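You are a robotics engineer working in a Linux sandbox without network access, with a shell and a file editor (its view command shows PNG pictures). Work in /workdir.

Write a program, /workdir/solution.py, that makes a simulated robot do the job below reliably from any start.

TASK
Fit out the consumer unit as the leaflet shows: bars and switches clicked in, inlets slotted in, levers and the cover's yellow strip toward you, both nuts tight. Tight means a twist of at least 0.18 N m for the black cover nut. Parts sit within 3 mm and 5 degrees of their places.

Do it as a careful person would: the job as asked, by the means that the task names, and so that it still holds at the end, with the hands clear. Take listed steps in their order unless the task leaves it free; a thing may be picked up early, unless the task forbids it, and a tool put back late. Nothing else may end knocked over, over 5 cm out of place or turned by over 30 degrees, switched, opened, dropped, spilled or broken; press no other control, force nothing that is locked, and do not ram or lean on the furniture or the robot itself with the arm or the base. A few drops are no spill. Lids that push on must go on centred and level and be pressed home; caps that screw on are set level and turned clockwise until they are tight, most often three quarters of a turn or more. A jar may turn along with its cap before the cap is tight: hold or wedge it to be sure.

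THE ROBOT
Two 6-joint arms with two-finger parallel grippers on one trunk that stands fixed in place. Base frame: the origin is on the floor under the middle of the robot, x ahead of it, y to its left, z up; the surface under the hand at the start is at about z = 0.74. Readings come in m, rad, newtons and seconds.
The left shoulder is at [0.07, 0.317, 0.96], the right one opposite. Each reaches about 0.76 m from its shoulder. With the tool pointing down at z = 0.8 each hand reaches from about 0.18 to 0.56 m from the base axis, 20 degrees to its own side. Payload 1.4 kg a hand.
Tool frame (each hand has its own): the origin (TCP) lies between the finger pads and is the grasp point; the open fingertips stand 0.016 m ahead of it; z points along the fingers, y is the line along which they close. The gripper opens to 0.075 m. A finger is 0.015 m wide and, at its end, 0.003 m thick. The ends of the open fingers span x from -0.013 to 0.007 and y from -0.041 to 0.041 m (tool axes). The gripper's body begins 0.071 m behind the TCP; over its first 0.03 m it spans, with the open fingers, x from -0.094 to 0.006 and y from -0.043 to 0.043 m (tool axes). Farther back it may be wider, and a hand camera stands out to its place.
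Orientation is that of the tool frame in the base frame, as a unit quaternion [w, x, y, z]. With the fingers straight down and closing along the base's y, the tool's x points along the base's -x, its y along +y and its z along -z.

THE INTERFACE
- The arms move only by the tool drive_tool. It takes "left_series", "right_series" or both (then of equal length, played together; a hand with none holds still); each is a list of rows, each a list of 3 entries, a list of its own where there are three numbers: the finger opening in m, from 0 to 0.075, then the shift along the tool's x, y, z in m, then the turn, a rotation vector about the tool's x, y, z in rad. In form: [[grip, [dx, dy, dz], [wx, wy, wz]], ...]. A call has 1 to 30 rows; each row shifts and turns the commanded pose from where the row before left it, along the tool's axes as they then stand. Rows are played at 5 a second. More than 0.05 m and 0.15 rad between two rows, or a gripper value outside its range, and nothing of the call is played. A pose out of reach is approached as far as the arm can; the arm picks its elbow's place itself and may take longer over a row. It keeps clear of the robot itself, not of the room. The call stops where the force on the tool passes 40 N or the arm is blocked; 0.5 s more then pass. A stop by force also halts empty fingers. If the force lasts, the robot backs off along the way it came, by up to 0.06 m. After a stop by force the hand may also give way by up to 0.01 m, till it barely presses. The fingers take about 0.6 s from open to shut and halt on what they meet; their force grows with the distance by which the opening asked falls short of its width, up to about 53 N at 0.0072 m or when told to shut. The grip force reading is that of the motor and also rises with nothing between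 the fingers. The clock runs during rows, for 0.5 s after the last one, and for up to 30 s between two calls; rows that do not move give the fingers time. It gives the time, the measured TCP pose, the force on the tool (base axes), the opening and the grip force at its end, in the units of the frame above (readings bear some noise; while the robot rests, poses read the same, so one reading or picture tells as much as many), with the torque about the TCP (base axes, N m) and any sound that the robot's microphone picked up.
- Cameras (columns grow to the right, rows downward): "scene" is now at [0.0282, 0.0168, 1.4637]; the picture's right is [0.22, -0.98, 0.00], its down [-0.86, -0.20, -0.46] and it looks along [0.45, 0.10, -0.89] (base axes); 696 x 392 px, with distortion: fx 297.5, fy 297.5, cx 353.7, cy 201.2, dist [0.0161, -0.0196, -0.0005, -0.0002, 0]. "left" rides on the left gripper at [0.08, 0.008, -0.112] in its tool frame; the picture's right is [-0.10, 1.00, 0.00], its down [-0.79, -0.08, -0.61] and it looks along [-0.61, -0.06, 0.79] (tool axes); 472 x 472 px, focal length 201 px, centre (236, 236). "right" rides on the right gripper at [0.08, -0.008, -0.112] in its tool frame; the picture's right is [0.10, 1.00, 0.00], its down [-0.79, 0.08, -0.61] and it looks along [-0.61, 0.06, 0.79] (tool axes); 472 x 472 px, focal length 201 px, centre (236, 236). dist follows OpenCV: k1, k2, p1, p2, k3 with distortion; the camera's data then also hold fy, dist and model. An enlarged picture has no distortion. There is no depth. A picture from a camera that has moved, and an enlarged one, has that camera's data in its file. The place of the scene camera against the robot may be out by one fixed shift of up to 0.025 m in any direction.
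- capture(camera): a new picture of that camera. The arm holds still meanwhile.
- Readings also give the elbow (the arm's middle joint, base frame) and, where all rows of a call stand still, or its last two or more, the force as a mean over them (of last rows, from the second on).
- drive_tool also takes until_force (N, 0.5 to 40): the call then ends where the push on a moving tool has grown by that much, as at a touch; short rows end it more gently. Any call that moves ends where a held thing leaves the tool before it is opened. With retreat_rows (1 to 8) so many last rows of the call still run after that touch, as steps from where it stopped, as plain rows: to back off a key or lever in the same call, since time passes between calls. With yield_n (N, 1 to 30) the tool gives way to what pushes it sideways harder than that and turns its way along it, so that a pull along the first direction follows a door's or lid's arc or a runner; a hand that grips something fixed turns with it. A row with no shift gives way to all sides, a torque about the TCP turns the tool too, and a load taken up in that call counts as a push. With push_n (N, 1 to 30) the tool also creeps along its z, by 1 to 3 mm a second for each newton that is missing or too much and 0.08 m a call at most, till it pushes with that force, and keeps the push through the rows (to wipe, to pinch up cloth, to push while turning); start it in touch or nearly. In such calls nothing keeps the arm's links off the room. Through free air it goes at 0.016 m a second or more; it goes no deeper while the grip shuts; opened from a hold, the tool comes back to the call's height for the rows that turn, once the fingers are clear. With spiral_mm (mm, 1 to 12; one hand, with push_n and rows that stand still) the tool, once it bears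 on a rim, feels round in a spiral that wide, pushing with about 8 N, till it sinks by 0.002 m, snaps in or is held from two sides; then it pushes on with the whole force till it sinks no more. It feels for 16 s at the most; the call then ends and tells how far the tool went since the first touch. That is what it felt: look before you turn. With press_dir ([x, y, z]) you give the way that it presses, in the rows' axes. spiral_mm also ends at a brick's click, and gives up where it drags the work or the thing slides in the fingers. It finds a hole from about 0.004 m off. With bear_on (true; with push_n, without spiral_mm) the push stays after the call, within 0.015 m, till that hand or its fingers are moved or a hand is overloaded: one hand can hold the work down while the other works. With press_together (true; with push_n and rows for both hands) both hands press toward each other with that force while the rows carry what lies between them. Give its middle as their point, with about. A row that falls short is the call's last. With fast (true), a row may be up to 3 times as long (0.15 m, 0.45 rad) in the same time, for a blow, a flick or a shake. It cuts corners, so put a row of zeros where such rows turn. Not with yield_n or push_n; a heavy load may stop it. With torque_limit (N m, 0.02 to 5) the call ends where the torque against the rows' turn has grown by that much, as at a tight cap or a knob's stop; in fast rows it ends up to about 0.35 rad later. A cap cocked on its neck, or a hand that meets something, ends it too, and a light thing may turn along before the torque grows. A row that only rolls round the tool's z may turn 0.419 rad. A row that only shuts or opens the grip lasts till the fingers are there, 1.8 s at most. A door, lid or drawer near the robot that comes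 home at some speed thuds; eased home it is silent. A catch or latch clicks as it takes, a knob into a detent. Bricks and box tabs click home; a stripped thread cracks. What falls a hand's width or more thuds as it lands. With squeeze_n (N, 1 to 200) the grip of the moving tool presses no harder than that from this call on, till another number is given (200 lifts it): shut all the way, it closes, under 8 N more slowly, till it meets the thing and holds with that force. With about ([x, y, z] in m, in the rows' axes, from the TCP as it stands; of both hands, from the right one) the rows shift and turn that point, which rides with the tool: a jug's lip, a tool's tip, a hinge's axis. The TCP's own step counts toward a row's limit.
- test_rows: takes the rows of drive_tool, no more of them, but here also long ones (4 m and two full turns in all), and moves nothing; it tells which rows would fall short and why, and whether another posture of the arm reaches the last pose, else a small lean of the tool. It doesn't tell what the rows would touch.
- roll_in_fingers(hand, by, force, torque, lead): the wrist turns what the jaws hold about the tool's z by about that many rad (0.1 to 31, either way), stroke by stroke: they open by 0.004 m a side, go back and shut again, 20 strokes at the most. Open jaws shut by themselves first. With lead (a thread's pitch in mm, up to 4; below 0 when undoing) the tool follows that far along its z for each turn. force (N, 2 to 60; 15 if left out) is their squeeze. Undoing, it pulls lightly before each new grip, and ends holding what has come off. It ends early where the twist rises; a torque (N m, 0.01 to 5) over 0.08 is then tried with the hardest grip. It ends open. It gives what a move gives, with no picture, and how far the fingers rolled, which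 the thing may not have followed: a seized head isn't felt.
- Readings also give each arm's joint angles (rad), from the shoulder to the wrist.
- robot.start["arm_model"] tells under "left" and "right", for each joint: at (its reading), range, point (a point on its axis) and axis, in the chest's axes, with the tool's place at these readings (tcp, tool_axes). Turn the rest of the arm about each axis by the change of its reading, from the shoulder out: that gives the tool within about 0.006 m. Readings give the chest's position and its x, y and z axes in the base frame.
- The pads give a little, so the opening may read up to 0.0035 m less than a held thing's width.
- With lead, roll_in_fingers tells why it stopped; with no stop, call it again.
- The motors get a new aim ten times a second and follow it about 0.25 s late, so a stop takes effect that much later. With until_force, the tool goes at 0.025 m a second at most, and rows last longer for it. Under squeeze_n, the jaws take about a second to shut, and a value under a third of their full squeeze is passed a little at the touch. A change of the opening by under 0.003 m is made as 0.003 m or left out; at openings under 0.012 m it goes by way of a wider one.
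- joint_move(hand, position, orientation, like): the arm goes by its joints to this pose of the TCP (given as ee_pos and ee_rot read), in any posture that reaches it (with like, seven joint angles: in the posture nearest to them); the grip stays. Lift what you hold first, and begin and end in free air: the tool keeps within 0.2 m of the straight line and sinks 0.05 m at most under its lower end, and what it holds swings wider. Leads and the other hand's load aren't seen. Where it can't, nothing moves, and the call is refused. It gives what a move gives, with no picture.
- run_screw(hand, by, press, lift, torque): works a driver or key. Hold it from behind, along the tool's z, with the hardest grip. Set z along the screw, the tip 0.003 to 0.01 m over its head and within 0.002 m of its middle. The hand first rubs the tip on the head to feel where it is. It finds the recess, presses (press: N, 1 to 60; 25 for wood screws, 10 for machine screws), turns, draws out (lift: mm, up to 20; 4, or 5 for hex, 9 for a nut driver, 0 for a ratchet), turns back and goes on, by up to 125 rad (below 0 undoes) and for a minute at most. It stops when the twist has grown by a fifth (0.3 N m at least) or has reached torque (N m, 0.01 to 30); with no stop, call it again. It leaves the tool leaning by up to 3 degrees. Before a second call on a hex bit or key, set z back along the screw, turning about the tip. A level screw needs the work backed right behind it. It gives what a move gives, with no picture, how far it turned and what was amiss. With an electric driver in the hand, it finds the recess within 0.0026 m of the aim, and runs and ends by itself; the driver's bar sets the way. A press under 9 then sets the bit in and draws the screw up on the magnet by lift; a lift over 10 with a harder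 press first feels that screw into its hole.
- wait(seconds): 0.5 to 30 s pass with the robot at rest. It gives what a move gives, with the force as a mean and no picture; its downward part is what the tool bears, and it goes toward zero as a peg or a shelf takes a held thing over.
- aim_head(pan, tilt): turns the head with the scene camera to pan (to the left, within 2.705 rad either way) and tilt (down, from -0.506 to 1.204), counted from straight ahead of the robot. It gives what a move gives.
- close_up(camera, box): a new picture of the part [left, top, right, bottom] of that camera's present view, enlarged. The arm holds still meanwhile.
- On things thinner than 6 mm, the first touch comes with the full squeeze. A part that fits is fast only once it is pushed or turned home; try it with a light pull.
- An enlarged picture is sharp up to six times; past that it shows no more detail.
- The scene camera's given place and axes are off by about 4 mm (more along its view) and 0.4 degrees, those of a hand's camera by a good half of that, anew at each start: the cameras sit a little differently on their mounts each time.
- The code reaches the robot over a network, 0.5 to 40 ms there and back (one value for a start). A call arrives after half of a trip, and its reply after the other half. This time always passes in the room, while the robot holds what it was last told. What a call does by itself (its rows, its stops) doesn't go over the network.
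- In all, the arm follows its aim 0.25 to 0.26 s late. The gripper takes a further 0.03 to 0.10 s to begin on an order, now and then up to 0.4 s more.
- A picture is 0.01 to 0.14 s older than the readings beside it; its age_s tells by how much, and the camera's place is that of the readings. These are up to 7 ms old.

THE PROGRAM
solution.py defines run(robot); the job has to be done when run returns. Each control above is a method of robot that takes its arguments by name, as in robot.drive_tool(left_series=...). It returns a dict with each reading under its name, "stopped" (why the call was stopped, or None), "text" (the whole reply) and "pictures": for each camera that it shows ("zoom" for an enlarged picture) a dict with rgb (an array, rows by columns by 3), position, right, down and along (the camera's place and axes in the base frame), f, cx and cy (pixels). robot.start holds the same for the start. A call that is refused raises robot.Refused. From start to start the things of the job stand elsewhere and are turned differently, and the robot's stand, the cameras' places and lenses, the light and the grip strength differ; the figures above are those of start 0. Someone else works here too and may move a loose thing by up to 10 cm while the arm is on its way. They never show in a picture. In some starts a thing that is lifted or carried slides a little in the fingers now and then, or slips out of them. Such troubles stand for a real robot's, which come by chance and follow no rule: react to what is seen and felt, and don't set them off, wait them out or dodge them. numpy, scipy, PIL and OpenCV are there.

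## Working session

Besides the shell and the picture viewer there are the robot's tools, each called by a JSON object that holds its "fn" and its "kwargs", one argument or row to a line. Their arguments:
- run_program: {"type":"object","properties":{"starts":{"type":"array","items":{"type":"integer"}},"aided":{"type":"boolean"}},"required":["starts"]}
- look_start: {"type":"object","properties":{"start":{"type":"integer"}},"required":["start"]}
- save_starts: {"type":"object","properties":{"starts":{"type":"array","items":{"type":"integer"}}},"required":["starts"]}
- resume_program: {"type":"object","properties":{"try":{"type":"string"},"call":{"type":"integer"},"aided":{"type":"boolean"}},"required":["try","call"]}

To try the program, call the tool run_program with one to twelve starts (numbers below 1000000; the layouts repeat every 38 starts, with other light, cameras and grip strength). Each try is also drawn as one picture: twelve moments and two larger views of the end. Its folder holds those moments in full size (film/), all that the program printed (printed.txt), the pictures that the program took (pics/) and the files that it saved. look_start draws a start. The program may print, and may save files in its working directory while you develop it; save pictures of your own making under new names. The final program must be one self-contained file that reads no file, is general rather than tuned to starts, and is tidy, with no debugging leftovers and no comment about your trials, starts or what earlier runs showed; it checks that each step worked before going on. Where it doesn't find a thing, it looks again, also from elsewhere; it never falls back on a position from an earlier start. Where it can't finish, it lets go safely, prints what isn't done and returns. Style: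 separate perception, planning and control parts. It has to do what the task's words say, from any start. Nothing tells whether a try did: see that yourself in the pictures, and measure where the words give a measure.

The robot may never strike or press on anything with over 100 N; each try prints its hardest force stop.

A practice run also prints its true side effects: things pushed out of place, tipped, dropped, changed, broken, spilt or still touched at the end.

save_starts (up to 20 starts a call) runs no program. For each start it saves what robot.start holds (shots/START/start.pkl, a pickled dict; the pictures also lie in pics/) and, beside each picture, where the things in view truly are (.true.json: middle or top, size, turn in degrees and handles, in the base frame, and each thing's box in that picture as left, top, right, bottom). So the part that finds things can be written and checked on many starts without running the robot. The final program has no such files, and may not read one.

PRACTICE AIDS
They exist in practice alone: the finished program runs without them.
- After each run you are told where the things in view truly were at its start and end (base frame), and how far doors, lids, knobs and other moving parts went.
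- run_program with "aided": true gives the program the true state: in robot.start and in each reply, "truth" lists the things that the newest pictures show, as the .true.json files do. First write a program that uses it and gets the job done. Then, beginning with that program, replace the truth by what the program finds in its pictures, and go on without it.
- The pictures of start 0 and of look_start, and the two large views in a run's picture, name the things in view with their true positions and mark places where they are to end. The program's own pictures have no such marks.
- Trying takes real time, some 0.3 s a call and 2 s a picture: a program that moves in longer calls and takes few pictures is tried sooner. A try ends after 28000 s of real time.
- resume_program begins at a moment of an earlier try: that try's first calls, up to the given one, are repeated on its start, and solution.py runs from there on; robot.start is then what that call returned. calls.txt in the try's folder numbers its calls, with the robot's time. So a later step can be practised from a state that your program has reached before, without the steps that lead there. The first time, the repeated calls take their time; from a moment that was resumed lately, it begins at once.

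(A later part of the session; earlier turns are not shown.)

```bash
cd /workdir/dev; cat src/j_job.py
```

```text
# ======================================================================================
# Control: the job
# ======================================================================================

Step = collections.namedtuple("Step", "name kind place mouth")  # mouth: the height at which it meets its guides


def leaflet_steps():
    """The parts in the leaflet's order, with their places in the unit's frame."""
    rows = [(kind, (x, BAR_Y, FLOOR), 6) for kind, x in zip(("earth bar", "neutral bar", "neutral bar"), BAR_X)]
    rows += [("inlet", (x, INLET_Y, FLOOR), 23.3) for x in INLET_X]
    used = 0
    for kind in ["main switch"] + (["leakage switch"] + ["breaker"] * 3) * 2:
        modules = 2 if kind in WIDE_SWITCHES else 1
        rows.append((kind, ((used + modules / 2 - 6) * PITCH, 0, RAIL_SEAT), 5.5))
        used += modules
    rows += [("cover", (0, 0, COVER_SEAT), STUD_FREE)]
    rows += [("nut", (side * POST_X, 0, THREAD_START), STUD_TOP - THREAD_START) for side in SIDES]
    return [Step("%s (part %d)" % (kind, k + 1), kind, pose(np.array(place) * MM), mouth * MM)
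            for k, (kind, place, mouth) in enumerate(rows)]


class Job:
    PARKED = (115 * DEG, 0.05, 0.2, 1.3, 0, 0)
    READY = (-0.5, 0.05, 0.3, 1.2, 0, 0)
    NUT_SQUEEZE, NUT_TORQUE = 36, 0.45  # with this squeeze the fingers slip before the thread can strip

    def __init__(self, robot):
        self.robot, self.steps = robot, leaflet_steps()
        self.arms = {hand: Arm(robot, hand) for hand in HANDS}
        self.arm = self.head = self.world = self.planner = self.taken = None
        self.steps_done = self.snaps_before_part = self.unheard_latches = 0

    def begin(self):
        """Takes the arms out of the view, finds the things and gets to know both hands."""
        for arm in self.arms.values():
            arm.jump(self.posture(arm, self.PARKED))
        kinds = [step.kind for step in self.steps]
        for pan in (0, -0.15, 0.15):
            self.head = Head(self.robot, pan)
            picture = self.head.picture()
            world = World(*survey(picture, kinds), kinds)
            if world.of_kind("unit"):
                break
        else:
            raise Trouble("the consumer unit cannot be seen")
        self.world, self.head.T = world, picture.T
        say("survey", len(self.world.bodies), keep(picture, Outline(picture, self.world.bodies)))
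        if self.missing():
            self.find_in(Finder(picture))
        self.planner = Planner(self.world, {hand: arm.model for hand, arm in self.arms.items()})
        for hand in HANDS[::-1]:
            self.get_to_know(hand)
        self.search_with_hands(picture)

    @staticmethod
    def posture(arm, left_angles):
        return np.array(left_angles) * (1 if arm.hand == "left" else (-1, 1, 1, 1, -1, -1))

    def use(self, hand):
        """Makes this hand the working one; the other keeps out of the way."""
        if self.arm and self.arm.hand != hand:
            self.travel(self.posture(self.arm, self.PARKED))
            self.arm.adrift = True  # a stop of the other arm changes this one's command, too
        self.arm = self.arms.get(hand)

    def get_to_know(self, hand):
        """Finds where a hand truly is, from postures that are far apart."""
        self.use(hand)
        arm = self.arm
        self.travel(self.posture(arm, self.READY))
        arm.find_own_fingers()
        marks = [apply(body.T, body.shape.points[:int(150 * body.shape.radius)])
                 for body in self.world.bodies if body.kind != "leaflet"]
        postures = []
        for bounds, count in ((Router.ALL_OVER, 40), (Router.STRETCHED, 15)):
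            sample, in_view = self.router(arm).viewpoints(arm.mount, np.vstack(marks), bounds)
            postures += list(sample[(in_view > 0).sum(1) > 25][:count])
        for _ in range(min(12, len(postures) - 1)):
            doubts = arm.model.shift_doubts(postures)
            if doubts.max() < 2.7 * MM:
                break
            self.travel(postures.pop(np.argmax(np.log(doubts) - 0.1 * np.abs(np.array(postures) - arm.q).sum(1))))
            arm.look(self.world, wide=True)
            say("  bend", arm.kinematics.bend(arm.q), doubts.max() / MM, arm.model.values[42:] * 1e3)
        if not postures or np.median(arm.model.shift_doubts(postures)) > 2.7 * MM:
            raise Trouble("the %s hand's camera does not show the things where they should be" % hand)

    def router(self, arm):
        load = apply(arm.hold, arm.held.shape.points[:150]) if arm.held else np.zeros((0, 3))
        return Router(self.world, arm.model, max(arm.opening, arm.grip), load)

    def travel(self, q):
        arm = self.arm
        if arm.adrift:
            with contextlib.suppress(self.robot.Refused):
                arm.jump(arm.q)
        way = self.router(arm).way(arm.q, q)
        if way is None:
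            raise Trouble("there is no free way for the %s arm" % arm.hand)
        arm.follow(way)

    def look(self, target=None):
        return self.arm.look(self.world, target)

    def missing(self):
        return self.world.missing(arm.held for arm in self.arms.values() if arm.held)

    def find_in(self, finder, occluders=()):
        found = finder.find(self.missing(), self.world.bodies + list(occluders), thorough=True)
        say("  found", [(b.kind, b.middle / MM, b.T[2, :3], b.q) for b in found], keep(finder.picture, Outline(finder.picture, self.world.bodies + found)))
        self.world.bodies += found
        sort_wide_switches(self.world.loose())

    def search_with_hands(self, scene, views=8):
        """Looks for missing things with the hands' cameras, in the likeliest places first."""
        spots, weights = self.world.hiding_places(scene)
        for _ in range(views):
            if not self.missing():
                break
            options = []
            for arm in self.arms.values():
                postures, in_view = self.router(arm).viewpoints(arm.mount, spots, Router.ALL_OVER, 600)
                cameras = (arm.model.rough_chain(postures)[2] @ arm.mount)[:, None, :3, 3]
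                past_trunk = cameras[..., 0] > 0.25
                worth = (in_view * past_trunk * unit(cameras - spots)[..., 2] ** 3) @ weights * (1.5 if arm is self.arm else 1)
                options.append((worth.max(), arm.hand, postures[worth.argmax()]))
            _, hand, posture = max(options, key=lambda option: option[0])
            self.use(hand)
            self.travel(posture)
            picture = self.look().picture
            self.find_in(Finder(picture, picture.T[:2, 3] - 0.35, picture.T[:2, 3] + 0.35), self.arm.fingers())
            weights[picture.holds(picture.project(spots))] *= 0.6
            weights[self.world.spots_in_view(picture, spots)] *= 0.3
        self.world.lost_at = []

    def take_stock(self):
        """Checks all things on the table anew and searches for those that are missing."""
        self.use(None)
        picture = self.head.picture()
        self.world.review(picture)
        self.find_in(Finder(picture))
        self.search_with_hands(picture)

    def shun(self, tool):
        """Notes that the working hand has failed at this pose, so that the next try differs."""
        self.planner.shunned.append((self.arm.hand, tool))

    def look_around(self, target=None):
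        """Looks with the hand's and the scene camera before the hand goes down."""
        fit = self.look(target)
        for picture in [fit.picture] * fit.good + [self.head.picture(2, 1)]:
            self.world.notice_gaps(picture, self.arm.fingers() + [self.arm.held] * bool(self.arm.held))
        if self.world.lost_at and self.missing():
            raise Trouble("a %s is no longer where it was" % self.missing()[0])
        if fit.bad:
            self.shun(raised(self.arm.pose, -Planner.LIFT))
            raise Trouble("the %s hand's camera does not show the things where they should be" % self.arm.hand)
        return fit

    def carry(self, *poses, **options):
        """Brings the held thing through these poses."""
        self.arm.move(*(T @ inv(self.arm.hold) for T in poses), **options)

    def off(self, T):
        """Where the held thing is in the frame of a pose."""
        return (inv(T) @ self.arm.held_pose)[:3, 3]

    def identify(self, body, fit):
        """Makes sure of a loose thing's place, kind and side; tells whether these were as known."""
        kind, T = body.kind, body.T
        others = near(body, self.world.bodies) + self.arm.fingers()
        if kind in SIDED and 0.35 < fit.support(body)[0] < 0.65:
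            read_side(fit.picture, body, others)
        if fit.support(body)[0] < 0.65 and refit_resting(fit.picture, body, others) < 0.55:
            self.world.miss(body)
            self.find_in(Finder(fit.picture, body.middle[:2] - 0.2, body.middle[:2] + 0.2), self.arm.fingers())
            if self.missing():
                self.shun(raised(self.arm.pose, -Planner.LIFT))
                raise Trouble("the %s is not where it should be" % kind)
            self.world.lost_at = []
            return False
        if kind in SIDED:
            read_side(fit.picture, body, others)
            sort_wide_switches(self.world.loose())
        return body.kind == kind and gap(body.T, T)[1] < 1

    def close_on(self, body, move):
        """Shuts the fingers on a thing; gives the tool's due pose, or None if it has to be planned anew."""
        body.T = move.source
        self.use(move.hand)
        arm = self.arm
        arm.grip = opening_for(move.width, move.skew)
        self.travel(arm.joints_for(raised(move.pick, Planner.LIFT)))
        if not self.identify(body, self.look_around(body)):
            return None
        deeper = 4 * MM * unit(move.pick[:3, 2] * (1, 1, 0)) * (move.aim == "drag")
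        grasp = inv(move.source) @ move.pick
        arm.move(raised(body.T @ grasp, 0.035), body.T @ grasp)
        for _ in range(2):
            self.look(body)
            say("  at", err(body.T @ grasp, arm.pose))
            if gap(arm.pose, body.T @ grasp)[0] > 1.5 * MM:
                arm.move(body.T @ grasp)
            if gap(arm.pose, body.T @ grasp)[0] < 4 * MM:
                if deeper.any():
                    arm.move(shifted(body.T @ grasp, deeper), touching=True)
                arm.set_grip(0)
                return body.T @ grasp
        self.shun(move.pick)
        raise Trouble("the fingers did not get round the %s" % body.kind)

    def drag(self, body, move):
        """Pulls a thing along the table, and finds it again."""
        arm, shift = self.arm, (move.place - move.pick)[:3, 3]
        say("  drag", arm.opening / MM, shift / MM, arm.kinematics.bend(arm.q))
        if arm.opening > move.width - 6 * MM:
            arm.move(shifted(arm.pose, shift + 2 * MM * EZ), speed=0.2, touching=True)
            body.T = shifted(body.T, shift)
        else:
            self.shun(move.pick)
        arm.set_grip(max(arm.opening + FINGER_GAP, opening_for(move.width, move.skew)))
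        arm.move(raised(arm.pose, Planner.LIFT))
        self.identify(body, self.look(body))

    def lift(self, body, move, due):
        """Lifts a thing that the fingers have shut on."""
        arm = self.arm
        if not -4 * MM < arm.opening - move.width < 2 * MM + 0.017 * abs(move.skew):
            self.shun(move.pick)
            say("  opening", arm.opening / MM)
            arm.set_grip(max(arm.opening + 2 * FINGER_GAP, opening_for(move.width, move.skew)))
            raise Trouble("the fingers did not close on the %s" % body.kind)
        self.world.bodies = [other for other in self.world.bodies if other is not body]
        self.taken = move
        miss = inv(arm.pose) @ due
        grasp = grasps_of(body.kind).T[move.grasp[1:]]
        body.T = arm.pose @ pose(miss[:3, 3] * (1, 0, 1), rot(rotvec(miss) * EY)) @ inv(grasp)
        arm.take(body)
        clear = shifted(arm.pose, self.world.way_out(body))
        arm.move(clear, raised(clear, Planner.LIFT))
        if move.skew:  # the fingers may or may not have turned it
            arm.choose_hold(between(arm.hold, inv(move.pick) @ move.source, (0, 1, 0.5)))
        self.look()
        say("  hold", err(np.eye(4), arm.hold @ grasp), arm.opening / MM, 'w', arm.lag.values[-1])

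    def let_go(self, room=FINGER_GAP):
        arm, body = self.arm, self.arm.held
        body.T = arm.held_pose
        arm.set_grip(arm.opening + 2 * room)
        arm.take(None)
        self.world.bodies.append(body)
        arm.move(raised(arm.pose, Planner.LIFT))

    def set_down(self, move):
        arm, body = self.arm, self.arm.held
        self.travel(arm.joints_for(raised(move.place, Planner.LIFT)))
        if body.kind == "cover":  # it hides the table from the cameras
            self.look()
        else:
            self.look_around()
        T = move.place @ arm.hold
        T = raised(T, TABLE_Z - MM - apply(T, body.shape.corners)[..., 2].min())
        self.carry(T, touching=True)
        say("  down", err(T, arm.held_pose), 'w', arm.lag.values[-1])
        self.let_go()
        settled = turned(move.target, rotvec(body.T @ inv(move.target)) * EZ)
        body.T = shifted(settled, (body.middle - apply(settled, body.shape.middle)) * (1, 1, 0))
        fit = self.look(body)
        say("  rests", fit.support(body))
        self.identify(body, fit)

    def hover(self, T, tolerance):
        """Brings the held thing to a pose in free air, as exactly as the joints allow."""
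        for _ in range(3):
            self.carry(raised(T, 0.7 * (self.arm.held_pose - T)[2, 3]), T)
            say("  hover", err(T, self.arm.held_pose))
            if np.abs(self.off(T)[:2]).max() < tolerance:
                break
        if np.linalg.norm(self.off(T)) > 15 * MM:
            raise Trouble("something is in the way of the %s" % self.arm.held.kind)

    def mount(self, step, move):
        arm, body, seat = self.arm, self.arm.held, move.target
        aside = self.world.unit.T[:3, 0] * 3.5 * MM * (body.kind in SWITCHES)
        self.travel(arm.joints_for(shifted(seat @ inv(arm.hold), 2 * aside + Planner.LIFT * EZ)))
        self.look()
        self.carry(shifted(seat, aside + max(0.035, step.mouth + 0.015) * EZ))
        picture = self.look().picture
        if body.kind in SIDED and not side_as_due(picture, Body(body.kind, arm.held_pose), arm.fingers()):
            raise Trouble("the held %s has the wrong side or colour" % body.kind)
        self.snaps_before_part = self.snaps()
        checkpoint(self, "hover", step, move)
        drop = (seat - self.world.unit.T @ step.place)[2, 3] * (step.kind not in SWITCHES)
        if not self.insert(step._replace(mouth=max(step.mouth - drop, 0)), seat):
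            self.shun(move.place)
            raise Trouble("the %s does not go into its place" % body.kind)
        self.let_go(FINGER_GAP + 0.06 * abs(seat[2, 1]))
        body.T, body.fixed = self.world.unit.T @ step.place, True
        if not self.sits(body, body.T):
            self.count_as_loose(body)
            raise Trouble("the %s has not stayed in its place" % body.kind)

    def count_as_loose(self, body):
        """Finds out how a part lies that is not in its seat."""
        body.fixed = False
        picture = self.look().picture
        support = refit_tumbled(picture, body, near(body, self.world.bodies) + self.arm.fingers())
        say("  tumbled", support, err(self.world.unit.T, body.T), keep(picture, Outline(picture, [body], self.world.others(body))))
        if support < 0.55:
            self.world.lose(body)

    def snaps(self):
        return sum(arm.snaps for arm in self.arms.values())

    def close_latches(self, part):
        """Presses on the last parts until as many latches have been heard to take as there are parts."""
        parts = [body for body in self.world.bodies if body.fixed and body.kind in LATCHING]

        def lacking():
            return len(parts) - self.snaps() + sum(arm.pops for arm in self.arms.values())

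        for body in parts[:-5:-1]:
            if lacking() > self.unheard_latches:
                self.press_home(body)
            if self.snaps() == self.snaps_before_part:
                self.count_as_loose(part)
                raise Trouble("the %s does not click in" % part.kind)
        self.unheard_latches = lacking()
        say("  latches lacking", lacking())

    def press_home(self, body):
        """Presses on the middle of a part with the shut fingers, clear of its lever and button."""
        spot = (0, 0, 26) if body.kind in BARS else (0, 1, 66.4)
        plan = self.planner.poke(apply(body.T, np.array(spot) * MM))
        if plan:
            hand, tool = plan
            self.use(hand)
            self.arm.grip, snaps = 0, self.snaps()
            self.travel(self.arm.joints_for(raised(tool, 0.04)))
            self.look()
            say("  poke", hand, 'tilt %.0f' % (np.arccos(-tool[2, 2]) / DEG))
            self.arm.move(raised(tool, 0.015), tool, touching=True)
            self.press_until_snap(snaps, 2 * PAD)
            self.arm.move(raised(tool, 0.04))

    def proud(self, seat):
        """How far the higher end of the held thing is above its seat."""
        half = self.arm.held.shape.high[0]
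        return apply(inv(seat) @ self.arm.held_pose, np.outer(SIDES, half * EX))[:, 2].max()

    def sits(self, body, seat):
        """Whether the hand's camera shows a thing in its seat, and not rather some way above it."""
        picture, twin = self.look().picture, Body(body.kind, seat)
        others, seated, high = near(body, self.world.bodies) + self.arm.fingers(), 0, 0
        for twin.T in (raised(seat, height * MM) for height in (0, 5, 10, 20)):
            freedom = Freedom([twin], twin.middle, (0.4 * MM, 0.4 * MM, 2 * MM))
            support = Fit([picture], [twin], [freedom], others, (8, 5, 3)).support()[0]
            if twin.T[2, 3] - seat[2, 3] < 3 * MM:
                seated = max(seated, support)
            else:
                high = max(high, support)
        say("  sits", seated, high)
        return seated > max(0.25 if body.kind == "inlet" else 0.52, high - 0.15)

    def insert(self, step, seat):
        """Tries to bring the held thing home from above; later tries aim against the misses and ever farther aside."""
        misses = np.zeros(3)
        for count in range(14 if step.kind in ("nut", "cover") else 6):
            aim = rot(2.4 * count * EZ) @ EX * 0.45 * MM * np.sqrt(count) - misses / (count + 1)
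            snaps = self.snaps()
            self.lower_into_mouth(step, raised(seat @ pose(aim), step.mouth))
            say("  seen", err(seat, self.arm.held_pose), "bend", self.arm.kinematics.bend(self.arm.q))
            misses += 0.7 * np.clip(self.off(seat) - aim, -5 * MM, 5 * MM) * (1, 1, 0)
            if self.click_in(seat, snaps) if step.kind in LATCHING else self.slide_in(step, seat):
                return True
            self.carry(raised(seat, step.mouth + 12 * MM))
            self.look()
        return False

    def lower_into_mouth(self, step, T):
        if step.kind == "inlet":
            self.rock_in(T)
        else:
            self.hover(raised(T, 5 * MM), 1.2 * MM if step.kind in LATCHING else 0.8 * MM)
            self.carry(raised(T, -7 * MM), speed=0.1, touching=True)
        self.look()
        for side in SIDES if step.kind == "inlet" else ():  # it may sit askew in the fingers, which hardly shows
            if self.off(T)[2] > -2.5 * MM and np.linalg.norm(self.off(T)[:2]) < 3.5 * MM:
                self.carry(T @ pose(-7 * MM * EZ, rot(side * 4 * DEG * EZ)), speed=0.15, touching=True)
                self.look()
                say("  twisted", side, self.off(T) / MM)

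    def click_in(self, seat, snaps_before):
        """Presses the held part on until it snaps; a leaning one is only laid on, as it would jump the rail."""
        snapped = self.snaps() > snaps_before
        if np.abs(self.off(seat)[:2]).max() > (6 if snapped else 2.7) * MM or self.proud(seat) > 8 * MM:
            return False
        if not snapped and seat[2, 1] > 0.02:
            return self.proud(seat) < 3 * MM and self.off(seat)[1] > -1.5 * MM
        if not snapped:
            self.press_until_snap(snaps_before, PAD)
        return self.snaps() > snaps_before

    def slide_in(self, step, seat):
        """Lowers the held part to its seat if its guides have taken it; an inlet may drop the last bit."""
        if np.abs(self.off(seat)[:2]).max() > 4.5 * MM or self.proud(seat) > max(step.mouth - 2 * MM, 2.5 * MM):
            return False
        for depth in (2 * MM, 8 * MM):
            self.carry(raised(seat, -depth), speed=0.15, touching=True)
            say("  seat", err(seat, self.arm.held_pose))
            if self.proud(seat) < 2.5 * MM:
                return True
        return step.kind == "inlet" and self.proud(seat) < step.mouth - 8 * MM

    def rock_in(self, T):
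        """Dips one end of an inlet into its guide, leans it against that, and lets the other end follow."""
        def way(side):
            stages = ((-1.7, 11, 12), (-1.7, 0, 12), (3, -1, 12), (3, -4, 0), (0, -9, 0))  # mm out, mm up, degrees
            return np.array([T @ pose((side * x * MM, 0, z * MM), rot(side * angle * DEG * EY)) for x, z, angle in stages])

        def ease(poses):
            tool = poses[0] @ inv(self.arm.hold)
            return min(self.arm.model.reach(tool)[1], 0.2) - 0.4 * tool[2, 2]

        above, *rest = max(map(way, SIDES), key=ease)
        self.hover(above, 1.2 * MM)
        self.carry(*rest, speed=0.15, touching=True)

    def press_until_snap(self, snaps_before, point):
        """Bears down ever harder at a point of the tool, and eases off again."""
        arm, start = self.arm, self.arm.command
        try:
            for _ in range(8):
                if self.snaps() > snaps_before or np.linalg.norm(arm.force) > 32:
                    break
                arm.push(-5 * EZ, point)
            say("  pressed", 5 * _, arm.force, self.snaps() > snaps_before)
            arm.send(np.linspace(arm.command, start, 5)[1:])
        except Trouble:  # a stop takes the load off by itself
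            if arm.slipped:
                raise

    def tighten(self, nut):
        """Turns a nut down to the cover, until it sinks no more but stops the hand or makes the fingers slip."""
        plan = self.planner.stroke(nut)
        if not plan:
            raise Trouble("no hand can turn the nut")
        hand, stroke = plan
        say("stroke", hand, len(stroke), 'tilt %.0f' % (np.arccos(-stroke[0, 2, 2]) / DEG))
        self.use(hand)
        self.arm.grip = 2 * (nut.shape.high[0] + FINGER_GAP)
        self.travel(self.arm.joints_for(raised(nut.T @ stroke[0], Planner.LIFT)))
        self.look()
        self.arm.move(nut.T @ stroke[0])
        mark, idle = np.inf, 0  # the last height that was a gain, and the turns made in vain since
        while idle < 4:
            height = self.nut_height(nut)
            if height < mark - 0.35 * MM:
                mark, idle = height, 0
            if idle > 1.1 and height < 2.2 * MM:
                self.arm.move(raised(self.arm.pose, Planner.LIFT))
                return
            turns, stopped = self.turn_once(nut, stroke)
            idle += max(turns, 0.3 * stopped, 0.05)
        raise Trouble("the nut does not get tight")

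    def nut_height(self, nut):
        """Measures how far a nut on its stud is above the cover."""
        picture, others = self.look().picture, self.world.others(nut) + self.arm.fingers()
        Fit([picture], [nut], [Freedom([nut], nut.middle, (0, 0, 3 * MM))], others, (12, 6, 3))
        return nut.T[2, 3] - self.world.unit.T[2, 3] - (COVER_SEAT + COVER_TOP) * MM

    def turn_once(self, nut, stroke):
        """Grips, turns, lets go and goes back; gives the turns made, and whether the nut stopped them."""
        arm, ajar = self.arm, self.arm.grip
        arm.set_grip(0, squeeze_n=self.NUT_SQUEEZE)
        try:
            if not 0.02 < arm.opening < 0.028:
                raise Trouble("the fingers did not close on the nut")
            stopped = arm.twist(raised(nut.T, -1.5 * MM) @ stroke, self.NUT_TORQUE)
            done = np.argmin([gap(arm.pose, T)[1] for T in nut.T @ stroke])
            say("  twist", stopped, done, 'h', (nut.T[2, 3] - self.world.unit.T[2, 3]) / MM - COVER_SEAT - COVER_TOP, err(nut.T @ stroke[done], arm.pose), arm.force, arm.reply[arm.hand + "_ft_torque"][2], arm.opening / MM)
        finally:
            arm.set_grip(ajar, squeeze_n=200)
        arm.move(*nut.T @ stroke[done::-1], speed=1.1)
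        return done / 24, stopped

    def choose(self, step):
        """The thing to move next, and how: the cheapest part for the step, or what has to give way to it."""
        place, planner = self.world.unit.T @ step.place, self.planner
        options = [(move, body) for body in self.world.loose(step.kind) if (move := planner.next_move(body, place))]
        if not options:
            raise Trouble("no %s is within reach" % step.kind)
        move, body = min(options, key=lambda option: option[0].cost)
        for other in planner.hemmed_in(body, place) if move.aim == "mount" else ():
            if rescue := planner.next_move(other):
                move, body = rescue, other
        keep = {}
        while move and move.blockers:
            keep[body] = move
            body = move.blockers[0]
            move = planner.next_move(body, None, keep)
        if not move:
            raise Trouble("a %s is in the way" % body.kind)
        return body, move

    def back_off(self):
        """Notes what has slipped out of the fingers, and raises the hand from the work."""
        arm = self.arm
        if arm and arm.held and (arm.slipped or arm.opening < 3 * MM):
            arm.held.T = arm.held_pose
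            self.world.lose(arm.held)
            arm.take(None)
            arm.set_grip(arm.opening + 2 * FINGER_GAP)
        if arm and arm.pose[2, 3] < TABLE_Z + (0.15 if arm.held else 0.11):
            arm.move(raised(arm.pose, Planner.LIFT))

    def empty_hands(self):
        """Puts what is held on a free spot, or else back where it was taken."""
        for arm in self.arms.values():
            if arm.held:
                self.use(arm.hand)
                last = self.taken
                back = last._replace(place=last.pick, target=last.source)
                self.set_down(self.planner.first_move(Body(arm.held.kind, last.source), grasp=last.grasp) or back)

    def recover(self):
        """Gets back to empty hands and a known table."""
        self.back_off()
        if not self.missing():
            self.empty_hands()
        self.take_stock()
        self.empty_hands()

    def fetch(self, step):
        """Makes the next move that brings a part toward a step's place."""
        body, move = self.choose(step)
        say(step.name, "call", self.robot.n, body.kind, body.middle / MM, move.hand, move.cost, move.aim.replace("mount", "final"), 'tilt %.0f' % (np.arccos(-move.pick[2, 2]) / DEG), move.width / MM, 'skew %.0f lean %.0f' % (abs(move.skew) / DEG, move.target[2, 1] / DEG * (move.aim == "mount")))
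        due = self.close_on(body, move)
        if due is not None and move.aim == "drag":
            self.drag(body, move)
        elif due is not None:
            self.lift(body, move, due)
            if move.aim == "mount":
                self.mount(step, move)
            else:
                self.set_down(move)

    def advance(self, step):
        """Does the next thing that a step needs; tells whether the step is done."""
        checkpoint(self, "move", step)
        part = self.world.part_for(step)
        if not part:
            self.fetch(step)
        elif step.kind in LATCHING:
            self.close_latches(part)
        elif step.kind == "nut":
            self.tighten(part)
        return bool(part)

    def do(self, step):
        """Advances a step until it is done, and recovers from what goes wrong on the way."""
        reason, troubled = "it takes too many moves", False
        for _ in range(18):
            try:
                if troubled:
                    self.recover()
                    troubled = False
                if self.advance(step):
                    self.steps_done += 1
                    return
            except Trouble as trouble:
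                say("TROUBLE", trouble); count_trouble(step)
                reason, troubled = str(trouble), True
                print("Setback at the %s: %s." % (step.name, reason))
        raise Trouble(reason)

    def finish(self):
        """Leaves the hands empty and clear of the work, and tells what is not done."""
        for action in (self.back_off, self.empty_hands, lambda: self.use(None)) * 2:
            with contextlib.suppress(Trouble, self.robot.Refused):
                action()
        undone = [step.name for step in self.steps[self.steps_done:]]
        undone += ["%d latch(es) not heard to click" % self.unheard_latches] * (self.unheard_latches > 0)
        undone += ["putting down the " + arm.held.kind for arm in self.arms.values() if arm.held]
        print("Not done: %s." % ", ".join(undone) if undone else "The consumer unit is fitted out.")


def run(robot):
    job = Job(robot)
    try:
        job.begin()
        for step in job.steps:
            job.do(step)
    except (Trouble, robot.Refused) as trouble:
        print("Stopping: %s." % trouble)
    finally:
        job.finish()
```

```bash
cd /workdir/dev; cat src/e_detect.py src/g_world.py
```

```text
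# ======================================================================================
# Perception: finding things on the table
# ======================================================================================

USUAL_UPS = {"main switch": (EZ, EX, -EX), "leakage switch": (EZ, EX, -EX),
             "earth bar": (EZ, EY), "neutral bar": (EZ, EY), "leaflet": (rot(25 * DEG * EX) @ EZ,)}
FALLEN_UPS = {"main switch": (EY, -EY), "leakage switch": (EY, -EY), "breaker": (EX, -EX, EY, -EY),
              "earth bar": (EX,), "neutral bar": (EX,), "inlet": (EY,), "nut": (-EZ, unit((0, 1, 0.31)))}
CLEAR_CONTRAST = 0.3


def stitched(tiles):
    """One picture's data from enlarged parts of the same view."""
    f = np.mean([t["f"] for t in tiles])
    low = np.min([-np.array([t["cx"], t["cy"]]) / t["f"] for t in tiles], 0)
    high = np.max([(np.array(t["rgb"].shape[1::-1]) - (t["cx"], t["cy"])) / t["f"] for t in tiles], 0)
    (width, height), (cx, cy) = ((high - low) * f).astype(int), -low * f
    rgb = np.zeros((height, width, 3), np.uint8)
    for t in tiles:
        k = f / t["f"]
        warp = np.array([[k, 0, cx - 0.5 - k * (t["cx"] + 1.5)], [0, k, cy - 0.5 - k * (t["cy"] + 1.5)]])
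        padded = cv2.copyMakeBorder(t["rgb"], 2, 2, 2, 2, cv2.BORDER_REPLICATE)
        cv2.warpAffine(padded, warp, (width, height), rgb, cv2.INTER_LINEAR, cv2.BORDER_TRANSPARENT)
    return dict(tiles[0], rgb=rgb, f=f, cx=cx, cy=cy)


def coloured_like(picture, body, others, count=900):
    """How well a body's colours match the picture: the share, and a weighted area (cm2)."""
    pixels, step = picture.grid(apply(body.T, body.shape.corners), count)
    scenery = Scenery(picture, [body] + list(others))
    solid, depth, shade = scenery.cast(pixels)
    mine = (scenery.body[solid] == 0) & ~scenery.metal[solid]
    due, seen = classify(scenery.colour)[solid[mine]], picture.classes_at(pixels[mine])
    plain = np.isin(due, (LIGHT, DARK))
    shaded = (shade[:, 0] < 0.9 * scenery.colour[solid, 0])[mine]  # a colour may not show on such a face
    match = np.where(due == seen, 1, np.where(plain, 0.4 * np.isin(seen, (LIGHT, DARK)), 0.7 * (shaded & (seen == DARK))))
    area = (100 * step * depth[mine] / picture.f) ** 2
    return match.sum() / (len(match) + 1), float((area * np.where(plain, 2 * match - 1, 4 * match - 1)).sum())


def interfere(a, b):
    """Whether two bodies would take up the same room."""
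    for one, other in ((a, b), (b, a)):
        core = one.shape.middle + 0.7 * (one.shape.points[:60] - one.shape.middle)
        heights = other.shape.planes[..., :3] @ apply(inv(other.T) @ one.T, core).T - other.shape.planes[..., 3:]
        if (heights < 0).all(1).any(0).mean() > 0.15:
            return True
    return False


def near(body, others, margin=0.02):
    return [other for other in others if other is not body
            and np.linalg.norm(other.middle - body.middle) < other.shape.radius + body.shape.radius + margin]


def refit(picture, body, others, starts, freedom, turn_price=0):
    """Fits a body anew from several starting poses, leaves it at the best one and gives its support."""
    before, best, most = body.T, body.T, 0
    for body.T in starts:
        support = Fit([picture], [body], [freedom()], others, (20, 10, 5, 3), 200).support()[0]
        support -= turn_price * max(gap(body.T, before)[1] - 3 * DEG, 0)
        if support > most + 0.02:
            best, most = body.T, support
        if most > 0.8:
            break
    body.T = best
    return most


def refit_resting(picture, body, others):
    steps = sorted(itertools.product((0, -1, 1, -2, 2), repeat=2), key=np.linalg.norm)
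    starts = [shifted(body.T, (7 * MM * x, 7 * MM * y, 0)) for x, y in steps]
    return refit(picture, body, others, starts, lambda: sliding(body, 6 * MM, 10 * DEG))


def refit_held(picture, body, others, tool):
    """Fits a thing that may have slid between the pads or, less likely, swung there."""
    steps = sorted(itertools.product((0, -1, 1, -2), (0, -1, 1, -2, 2)), key=np.linalg.norm)
    pad, axes = apply(tool, PAD), tool[:3, :3]
    starts = [raised(turned(body.T, 12 * DEG * swing * axes[:, 1], pad), 6 * MM * rise) for rise, swing in steps]
    shift, turn = np.array([3, 1, 3]) * MM, np.array([1.5, 6, 1.5]) * DEG
    return refit(picture, body, others, starts, lambda: Freedom([body], pad, shift, turn, axes), turn_price=0.8)


def refit_tumbled(picture, body, others):
    """Fits a thing that may lean on others, from ever more distant starting poses."""
    random = np.random.default_rng(0)
    starts = [shifted(turned(body.T, random.normal(0, 0.25 * s, 3), body.middle), random.normal((0, 0, 0.008 * s), 0.008 * s))
              for s in np.linspace(0, 1, 40)]
    return refit(picture, body, others, starts, lambda: Freedom([body], body.middle, 4 * MM, 10 * DEG))


def both_ways(T):
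    return [T, T @ pose(rotation=rot(np.pi * EZ))]


def lever_contrast(picture, body, others):
    """How much darker a switch's nose is where its lever should be than on the other side; 0 if that is not in view."""
    pixels, step = picture.grid(apply(body.T, body.shape.corners[NOSE]), 3000)
    solids = np.array([Scenery(picture, [Body(body.kind, T)] + others).cast(pixels)[0] for T in both_ways(body.T)])
    due, opposite = np.isin(solids, LEVER) & (solids[::-1] == NOSE)
    if min(due.sum(), opposite.sum()) * step ** 2 < 150:
        return 0
    whiteness = np.log(sample(picture.image, pixels[None])[0].min(1) + 12)
    return np.median(whiteness[opposite]) - np.median(whiteness[due])


def read_side(picture, body, others):
    """Settles the side of a lever or of the cover's strip, and notes how red a lever is; the outline tells neither."""
    kinds = WIDE_SWITCHES if body.kind in WIDE_SWITCHES else [body.kind]
    contrast, margin = (0, 20) if body.kind == "cover" else (lever_contrast(picture, body, others), 0.03)
    poses = both_ways(body.T)
    match = np.array([[coloured_like(picture, Body(kind, T), others, 5000)[1] for T in poses] for kind in kinds])
    reverse = contrast < 0 if abs(contrast) > CLEAR_CONTRAST else match[:, 1].max() > match[:, 0].max() + margin
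    body.T = poses[int(reverse)]
    body.redness += match[0].max() - match[-1].max()


def side_as_due(picture, body, others):
    """Whether a thing that is in plain view has its lever or strip on the due side and in the due colour."""
    T = body.T
    read_side(picture, body, others)
    return gap(body.T, T)[1] < 1 and body.redness * (1 if body.kind == "main switch" else -1) > -1


def sort_wide_switches(bodies):
    """Makes the reddest of the wide switches the main one."""
    wide = sorted((body for body in bodies if body.kind in WIDE_SWITCHES), key=lambda body: -body.redness)
    for body, kind in zip(wide, sorted((body.kind for body in wide), key=WIDE_SWITCHES.index)):
        body.kind = kind


class Finder:
    """Searches a picture, laid flat on the table's plane, for the top views of things."""
    CELL = 1.25 * MM
    DIRECTIONS = 8

    def __init__(self, picture, low=(0.05, -0.9), high=(1.25, 0.9)):
        self.picture, self.low = picture, np.array(low)
        x, y = np.mgrid[low[0]:high[0]:self.CELL, low[1]:high[1]:self.CELL]
        pixels = picture.project(np.dstack([x, y, np.full_like(x, TABLE_Z)])).astype(np.float32)
        self.seen = picture.holds(pixels)
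        self.classes = cv2.remap(picture.classes, pixels, None, cv2.INTER_NEAREST, borderValue=DARK)
        self.table = self._table_outline()
        self.on_table = cv2.fillConvexPoly(np.zeros_like(self.classes), self.table, 1)
        flat = cv2.GaussianBlur(np.log(sample(picture.image, pixels) + 12) @ CONTRAST.T.astype(np.float32), (0, 0), 0.6)
        dx, dy = (cv2.Sobel(flat, -1, *order, scale=0.25) for order in ((0, 1), (1, 0)))
        twice, strength = (dx + 1j * dy) ** 2 @ np.ones(3, np.complex64), (dx * dx + dy * dy).sum(2)
        self.direction = self._direction(np.angle(twice) / 2)
        self.edge = (strength > 0.06 ** 2) & (cv2.dilate(self.classes, np.ones((3, 3))) != WOODEN)

    def _direction(self, angle):
        return np.round(angle / np.pi * self.DIRECTIONS).astype(int) % self.DIRECTIONS

    def _table_outline(self):
        wood = cv2.morphologyEx((self.classes == WOODEN).astype(np.uint8), cv2.MORPH_OPEN, np.ones((7, 7)))
        pieces = cv2.findContours(wood, cv2.RETR_EXTERNAL, cv2.CHAIN_APPROX_SIMPLE)[0]
        return cv2.convexHull(max(pieces, key=cv2.contourArea, default=np.zeros((1, 1, 2), np.int32)))

    @functools.lru_cache(maxsize=2)
    def _marks(self, stride):
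        """For each cell, bits for its colour class and for the directions of the edges near it."""
        marks = np.left_shift(1 << self.DIRECTIONS, self.classes.astype(np.uint16))
        disc = cv2.getStructuringElement(cv2.MORPH_ELLIPSE, (stride + 1 | 1,) * 2)
        for d in range(self.DIRECTIONS):
            marks |= cv2.dilate((self.edge & (self.direction == d)).astype(np.uint8), disc) << d
        return (marks * self.on_table).ravel()

    @staticmethod
    @functools.cache
    def _top_view(kind, up):
        """Points on a resting thing with their colour bits, and points on its edges with their normals' angles."""
        body = Body(kind, resting(kind, up))
        view = {"rgb": np.zeros((400, 400, 3)), "f": 3 * 180 / body.shape.radius, "cx": 200, "cy": 200}
        above = Picture(view, None, pose((0, 0, TABLE_Z + 3), np.diag([1, -1, -1])))
        pixels, _ = above.grid(apply(body.T, body.shape.corners), 400)
        scenery = Scenery(above, [body])
        solid, depth, _ = scenery.cast(pixels)
        hits = np.random.default_rng(0).permutation(np.flatnonzero((solid >= 0) & (depth > 2.9)))[:40]
        faces = apply(above.T, above.rays(pixels[hits]) * depth[hits, None])
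        bits = 1 << Finder.DIRECTIONS + classify(scenery.colour[solid[hits]]).astype(int)
        bits |= scenery.metal[solid[hits]] << Finder.DIRECTIONS + WOODEN
        faces[::4] = faces[::4] * (0.9, 0.9, 0) + (0, 0, TABLE_Z + 5 * MM)
        bits[::4] = 0xFE << Finder.DIRECTIONS
        outline = Outline(above, [body], most=600)
        outline.keep(outline.local[:, 2] > 2.9)
        beside = np.vstack([outline.pixels + side * 12 * outline.across for side in SIDES])
        bare = np.random.default_rng(0).permutation(np.flatnonzero(scenery.cast(beside)[0] < 0))[:24]
        around = apply(above.T, above.rays(beside[bare]) * np.tile(outline.local[:, 2], 2)[bare, None])
        faces, bits = np.vstack([faces, around]), np.r_[bits, [1 << Finder.DIRECTIONS + WOODEN] * len(bare)]
        edges, along = apply(body.T, outline.points[:60]), outline.directions[:60] @ body.T[:3, :3].T
        return faces, bits.astype(np.uint16), edges, np.arctan2(along[:, 1], along[:, 0]) + np.pi / 2

    def guesses(self, kind, up, taken, count):
        """The best matching places of a thing that rests with this axis up, away from those taken."""
        faces, bits, edges, normals = self._top_view(kind, tuple(up))
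        radius, eye = SHAPES[kind].radius, self.picture.T[:3, 3]
        stride = 7 if radius > 0.1 else 3 if radius > 0.05 else 2
        marks = self._marks(stride)
        room = cv2.erode(self.on_table, np.ones((9, 9)))
        room &= cv2.dilate((self.seen & (self.classes != WOODEN)).astype(np.uint8), np.ones((stride ** 2,) * 2))
        for body in taken:
            corners = apply(body.T, body.shape.corners)
            behind = self.picture.on_level(self.picture.project(corners), np.minimum(corners[..., 2:], TABLE_Z + 0.03))
            for hidden in (behind[..., 1::-1] - self.low[::-1]) / self.CELL:
                cv2.fillConvexPoly(room, cv2.convexHull(np.clip(hidden, -3000, 3000).astype(np.int32)), 0)
        places = self.low + np.argwhere(room[::stride, ::stride]) * stride * self.CELL

        def cells(xy):
            return (np.round(xy / self.CELL) @ (self.classes.shape[1], 1)).astype(np.int32)

        points = np.vstack([faces, edges])
        spread = ((eye[2] - TABLE_Z) / np.maximum(eye[2] - points[:, 2], 0.02))[:, None]
        starts = cells(spread[:, None] * (places - eye[:2]))
        found = [np.zeros((0, 4))]
        for yaw in np.arange(0, 2 * np.pi, 1.2 * stride * self.CELL / radius):
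            offsets = cells(spread * (points @ rot(yaw * EZ).T)[:, :2] + eye[:2] - self.low)[:, None]
            due = np.r_[bits, 1 << self._direction(normals + yaw - 0.12) | 1 << self._direction(normals + yaw + 0.12)]
            due = due.astype(np.uint16)[:, None]
            likely = np.flatnonzero((marks.take(starts[:10] + offsets[:10], mode="clip") & due[:10] > 0).sum(0) >= 5)
            hits = marks.take(starts[:, likely] + offsets, mode="clip") & due > 0
            score = (hits[:len(faces)].mean(0) + hits[len(faces):].mean(0)) / 2
            found.append(np.column_stack([score, places[likely], np.full(len(likely), yaw)])[score > 0.4])
        found, best = np.vstack(found), []
        while len(found) and len(best) < count:
            _, x, y, yaw = found[found[:, 0].argmax()]
            best.append(Body(kind, resting(kind, up, x, y, yaw)))
            found = found[np.hypot(found[:, 1] - x, found[:, 2] - y) > 0.4 * radius]
        return best

    def find(self, kinds, known, thorough=False):
        """Bodies of the listed kinds, as far as the picture shows them beside those known."""
        wanted, found, options = list(kinds), [], []
        for kind in dict.fromkeys(wanted):
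            for up in USUAL_UPS.get(kind, (EZ,)) + FALLEN_UPS.get(kind, ()) * thorough:
                options += self.guesses(kind, up, known, wanted.count(kind) + 3)
        options += [other for body in options * thorough for other in self._beside(body, 5 * MM)]
        worth = {body: self._worth(body, known, 0.45) for body in options}
        while worth and max(worth.values()) > 0:
            guess = max(worth, key=worth.get)
            del worth[guess]
            body = self.polished(guess, known + found) if guess.kind in wanted else None
            if body and not any(interfere(body, other) for other in near(body, known + found)):
                wanted.remove(body.kind)
                found.append(body)
                for other in near(body, worth):
                    worth[other] = 0 if interfere(body, other) else self._worth(other, known + found, 0.45)
        for body in found:
            if body.kind in SIDED:
                read_side(self.picture, body, near(body, known + found))
        return found + self.find(wanted, known + found, thorough) if found and wanted else found

    @staticmethod
    def _beside(body, distance):
        level_axes = [axis for axis in body.T[:3, :3].T if abs(axis[2]) < 0.1]
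        return [Body(body.kind, shifted(body.T, side * distance * axis)) for axis in level_axes for side in SIDES]

    def polished(self, guess, known):
        """The best fit near a guess; rows of holes and screws also fit one step further on, and boxes either way round."""
        options = [guess] + self._beside(guess, 8 * MM)
        if guess.kind in ("unit", "cover"):
            options = [Body(guess.kind, T) for body in options for T in both_ways(body.T)]
        worth = [self._worth(body, known, 0.62) for body in options]
        return options[np.argmax(worth)] if max(worth) > 0 else None

    def _worth(self, body, known, least):
        others = near(body, known)
        fit = Fit([self.picture], [body], [sliding(body, 4 * MM, 8 * DEG)], others, reaches=(6, 3), most=150)
        share, area = coloured_like(self.picture, body, others, 400)
        support, _ = fit.support()
        body.q = (round(support, 2), round(share, 2))
        return area * support ** 6 if support > least and share > 0.5 else 0

    def find_large(self, kind, known):
        """The one large thing of this kind, in a picture whose camera may be higher or lower than given."""
        options = []
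        for guess in self.guesses(kind, USUAL_UPS.get(kind, (EZ,))[0], known, 3):
            for body in (guess, Body(kind, turned(guess.T, np.pi * EZ))):
                view = copy.copy(self.picture)
                freedoms = [sliding(body, 0.01, 3 * DEG), Freedom([view], body.middle, (0, 0, 0.015), 0, view.T[:3, :3])]
                options.append((Fit([view], [body], freedoms, known, (14, 7, 3), 120).support()[0], body))
        support, body = max(options, key=lambda option: option[0], default=(0, None))
        return [body] if support > 0.3 else []


def find_trunk(picture):
    """The robot's own plate in the frame of a scene picture, by its front and side edges."""
    high, steps = SHAPES["trunk"].corners[0].max(0), np.arange(-32, 33) * MM

    def edge(points, outward):
        colours = np.log(sample(picture.image, picture.project(points[:, None] + steps[:, None] * outward)) + 12)
        change = np.minimum(np.linalg.norm(colours[:, 2:] - colours[:, :-2], axis=2), 0.3).mean(0)
        return steps[1:][np.argmax(change > 0.75 * change.max())]

    x = edge(np.linspace(high * (1, -0.9, 1), high * (1, 0.9, 1), 200), EX)
    y = edge(high + np.outer(x - np.linspace(0.003, 0.02, 20), EX), EY)
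    return Body("trunk", pose((x, y, 0)))


def survey(picture, kinds):
    """The table's outline, the things on it and the trunk; sets the camera's height and tilt right on the way."""
    def settle(bodies, spread, reaches):
        camera = Freedom([picture], picture.T[:3, 3], (0, 0, 0.015), (0.3 * DEG, 0.3 * DEG, 0))
        Fit([picture], bodies, [camera] + [sliding(body, spread, 2 * DEG) for body in bodies], (), reaches, 150)

    finder, bodies = Finder(picture), []
    for kind in ("leaflet", "unit", "cover"):
        bodies += finder.find_large(kind, bodies)
    if bodies:
        settle(bodies, 0.02, (16, 8, 4))
        finder = Finder(picture)
        bodies = [finder.polished(body, []) or body for body in bodies]
        bodies += finder.find([kind for kind in kinds if kind != "cover"], bodies)
        sort_wide_switches(bodies)
        settle(bodies, 0.01, (3, 3))
    return finder.low + finder.table[:, 0, ::-1] * finder.CELL, bodies, find_trunk(picture)


class World:
    """What is known of the table and of the things on it."""

    def __init__(self, outline, bodies, trunk, kinds):
        self.bodies, self.trunk, self.kinds = bodies, trunk, kinds
        self.lost_at = []  # where the missing things were last known to be
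        self.gaps = []  # where things have ever seemed to be gone
        hull = ConvexHull(outline)
        self.table_edges = hull.equations

    def of_kind(self, kind):
        return [body for body in self.bodies if body.kind == kind]

    @property
    def unit(self):
        return self.of_kind("unit")[0]

    def loose(self, kind=None):
        return [body for body in self.bodies if not body.fixed and kind in (None, body.kind)]

    def others(self, body):
        return [other for other in self.bodies + [self.trunk] if other is not body]

    def part_for(self, step):
        """The part that sits in a step's place, or None."""
        seated = (body for body in self.of_kind(step.kind) if body.fixed)
        return next((body for body in seated if gap(body.T, self.unit.T @ step.place)[0] < 9 * MM), None)

    def missing(self, held=()):
        known = collections.Counter(body.kind for body in self.bodies + list(held))
        return list((collections.Counter(self.kinds) - known).elements())

    def lose(self, body):
        self.bodies = [other for other in self.bodies if other is not body]
        self.lost_at.append(body.middle)

    def miss(self, body):
        """Counts a thing as lost that is not seen in its place."""
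        self.gaps.append(body.middle)
        self.lose(body)

    def missed_in_vain(self, body):
        """Whether a thing has seemed to be gone from its place, and yet has been found there again."""
        return any(np.linalg.norm(place - body.middle) < 5 * MM for place in self.gaps)

    def notice_gaps(self, picture, occluders):
        """Counts the loose things as lost in whose place the picture shows bare table; but only once for each place."""
        for body in self.loose():
            corners = apply(body.T, body.shape.corners)
            clear = picture.holds(picture.project(corners)).mean() > 0.5 and unit(picture.T[:3, 3] - body.middle)[2] > 0.45
            if clear and not self.missed_in_vain(body):
                pixels, _ = picture.grid(corners, 200)
                scenery = Scenery(picture, [body] + near(body, self.bodies, 0.1) + occluders)
                solid, _, shade = scenery.cast(pixels)
                top = (scenery.body[solid] == 0) & (shade[:, 0] > 0.95 * scenery.colour[solid, 0]) & ~scenery.metal[solid]
                wood = (picture.classes_at(pixels[top]) == WOODEN).sum() / (top.sum() + 8)
                if wood > 0.25: say("  wood", body.kind, wood, picture.f)
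                if wood > 0.62:
                    self.miss(body)

    def review(self, picture):
        """Counts the loose things as lost whose edges the picture does not show."""
        for body in self.loose():
            twin = Body(body.kind, body.T)
            support, count = Fit([picture], [twin], [sliding(twin, 2 * MM, 2 * DEG)], self.others(body), (4, 3)).support()
            if support < 0.5 and count > 25:
                say("  review", body.kind, support, count)
                self.lose(body)

    def spots_in_view(self, picture, spots):
        pixels = picture.project(spots)
        return picture.holds(pixels, 0.08 * picture.size) & (Scenery(picture, self.others(None)).cast(pixels)[0] < 0)

    def hiding_places(self, scene):
        """Spots all over the table, weighted by how likely a thing lies there that the scene picture missed."""
        x, y = np.mgrid[0.14:0.8:0.02, -0.7:0.71:0.02].reshape(2, -1)
        spots = np.column_stack([x, y, np.full_like(x, TABLE_Z + 0.01)])
        free = slack(spots[:, None] + np.outer((0, 0.02), EZ), 0.0, self.bodies).min(1) > 0.008
        free &= Scenery(scene, self.of_kind("leaflet") + [self.unit]).cast(scene.project(spots + 0.02 * EZ))[0] < 0
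        spots = spots[free & (self.inside_table(spots + np.outer(x < 0.25, 0.05 * EX)) > 0.01)]
        in_view, bare = self.spots_in_view(scene, spots), scene.classes_at(scene.project(spots)) == WOODEN
        weights = np.where(in_view, 0.1, 1) + 15 * (in_view & ~bare & (self.inside_table(spots) > 0.005))
        for place in self.lost_at:
            weights += 5 * np.exp(-(np.linalg.norm((spots - place)[:, :2], axis=1) / 0.1) ** 2)
        return spots, weights

    def inside_table(self, points):
        """How far points lie inside the table's edge."""
        return -(points[:, :2] @ self.table_edges[:, :2].T + self.table_edges[:, 2]).max(1)

    def way_out(self, body):
        """The shift that brings a thing out from under the trunk."""
        points = apply(inv(self.trunk.T) @ body.T, body.shape.points) + (-6 * MM, 0, 0)
        front, side, _ = self.trunk.shape.high
        return (front - points[np.abs(points[:, 1]) < side + 0.012, 0]).max(initial=0) * np.array([1, 0, 0.1])

    def has_room(self, body, T):
        """Whether a thing could rest at T, on the table and clear of all others."""
        points = apply(T, body.shape.points[:300])
        overhang = 0.03 if body.kind == "cover" else -0.01
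        return self.inside_table(points).min() > -overhang and not self.way_out(Body(body.kind, T)).any() and all(
            other.shape.distance(apply(inv(other.T), points), 0.01).min() > 8 * MM for other in self.others(body))
```

```bash
cd /workdir/dev; cat off.py; cat exp23.py; cat exp9.py; cat build.sh; cat ed.py; cat mv.sh
```

```text
# offline: load all sources + restore checkpoints
import os,sys,glob
os.environ['OMP_NUM_THREADS']=os.environ['OPENBLAS_NUM_THREADS']='1'
os.makedirs('/tmp/off',exist_ok=True); os.chdir('/tmp/off')
exec(compile(''.join(open(f).read() for f in sorted(glob.glob('/workdir/dev/src/*.py'))+['/workdir/dev/devlib.py']),'/workdir/solution.py','exec'))
class _R: start={}; Refused=Exception
def ck(run,n): return restore(_R,run,n)
def logs(run): return pickle.load(open(glob.glob('/workdir/runs/%s*/log.pkl'%run)[0],'rb'))
_F=sys.stdout
import json
def pics(run):
    """call number -> picture data"""
    d=glob.glob('/workdir/runs/%s*'%run)[0]
    calls=[int(l.split()[0]) for l in open(d+'/calls.txt') if 'close_up' in l]
    files=sorted(glob.glob(d+'/pics/*_zoom.json'),key=lambda f:int(f.split('/')[-1].split('_')[0]))
    return dict(zip(calls[len(calls)-len(files):],files))
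def data(f): return dict(json.load(open(f)),rgb=np.ascontiguousarray(cv2.imread(f[:-4]+'png')[:,:,::-1]))
def scene(run,job,after):
    P=pics(run); n=next(n for n in P if n>=after and all(n+k in P for k in range(12)) and n+12 not in P)
    return Picture(stitched([data(P[n+k]) for k in range(12)]),job.head.colours,job.head.T)

def run(robot):
  S=int(''.join(itertools.takewhile(str.isdigit,os.getcwd().split('start')[-1])))
  job,step,move=restore(robot,*{148:('050_start148',300),110:('049_start110',335)}[S]); arm=job.arm
  try:
    seat=move.target
    drop = (seat - job.world.unit.T @ step.place)[2, 3]
    step=step._replace(mouth=max(step.mouth - drop, 0))
    for k in range(3):
        say('RESULT',job.insert(step,seat),err(seat,arm.held_pose),arm.force)
        if k<2: job.carry(raised(seat, step.mouth + 12 * MM)); job.look()
    job.let_go()
  except Exception: say(traceback.format_exc())
  finish()

_run=run
def run(robot):
  try: _run(Spy(robot))
  except Exception: say(traceback.format_exc())
  import resource; say('mem',resource.getrusage(0).ru_maxrss//1000,'cpu',time.process_time())
  finish()
#!/bin/bash
# usage: build.sh [exp file]   (dev build with logging)
cd /workdir; cat dev/src/*.py dev/devlib.py ${1:+dev/$1} > solution.py; python3 -m py_compile solution.py; rm -rf __pycache__
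import glob
def F(k): return glob.glob('/workdir/dev/src/%s_*.py'%k)[0]
def sub(k,a,b,c=1):
    f=F(k); s=open(f).read(); assert a in s,(f,a); open(f,'w').write(s.replace(a,b,c))
def span(k,a,b,new):
    """replace from a up to (not including) b; b None = end of file"""
    f=F(k); s=open(f).read(); i=s.index(a); j=len(s) if b is None else s.index(b,i+1); open(f,'w').write(s[:i]+new+s[j:])
#!/bin/bash
# mv.sh RUNGLOB cols scale n...
d=$(ls -d /workdir/runs/$1* | head -1); c=$2; s=$3; shift 3; f=""; for n in "$@"; do f="$f $d/v/$(printf %03d $n).jpg"; done
python3 /workdir/dev/mont.py /tmp/m.png $c $s $f
```

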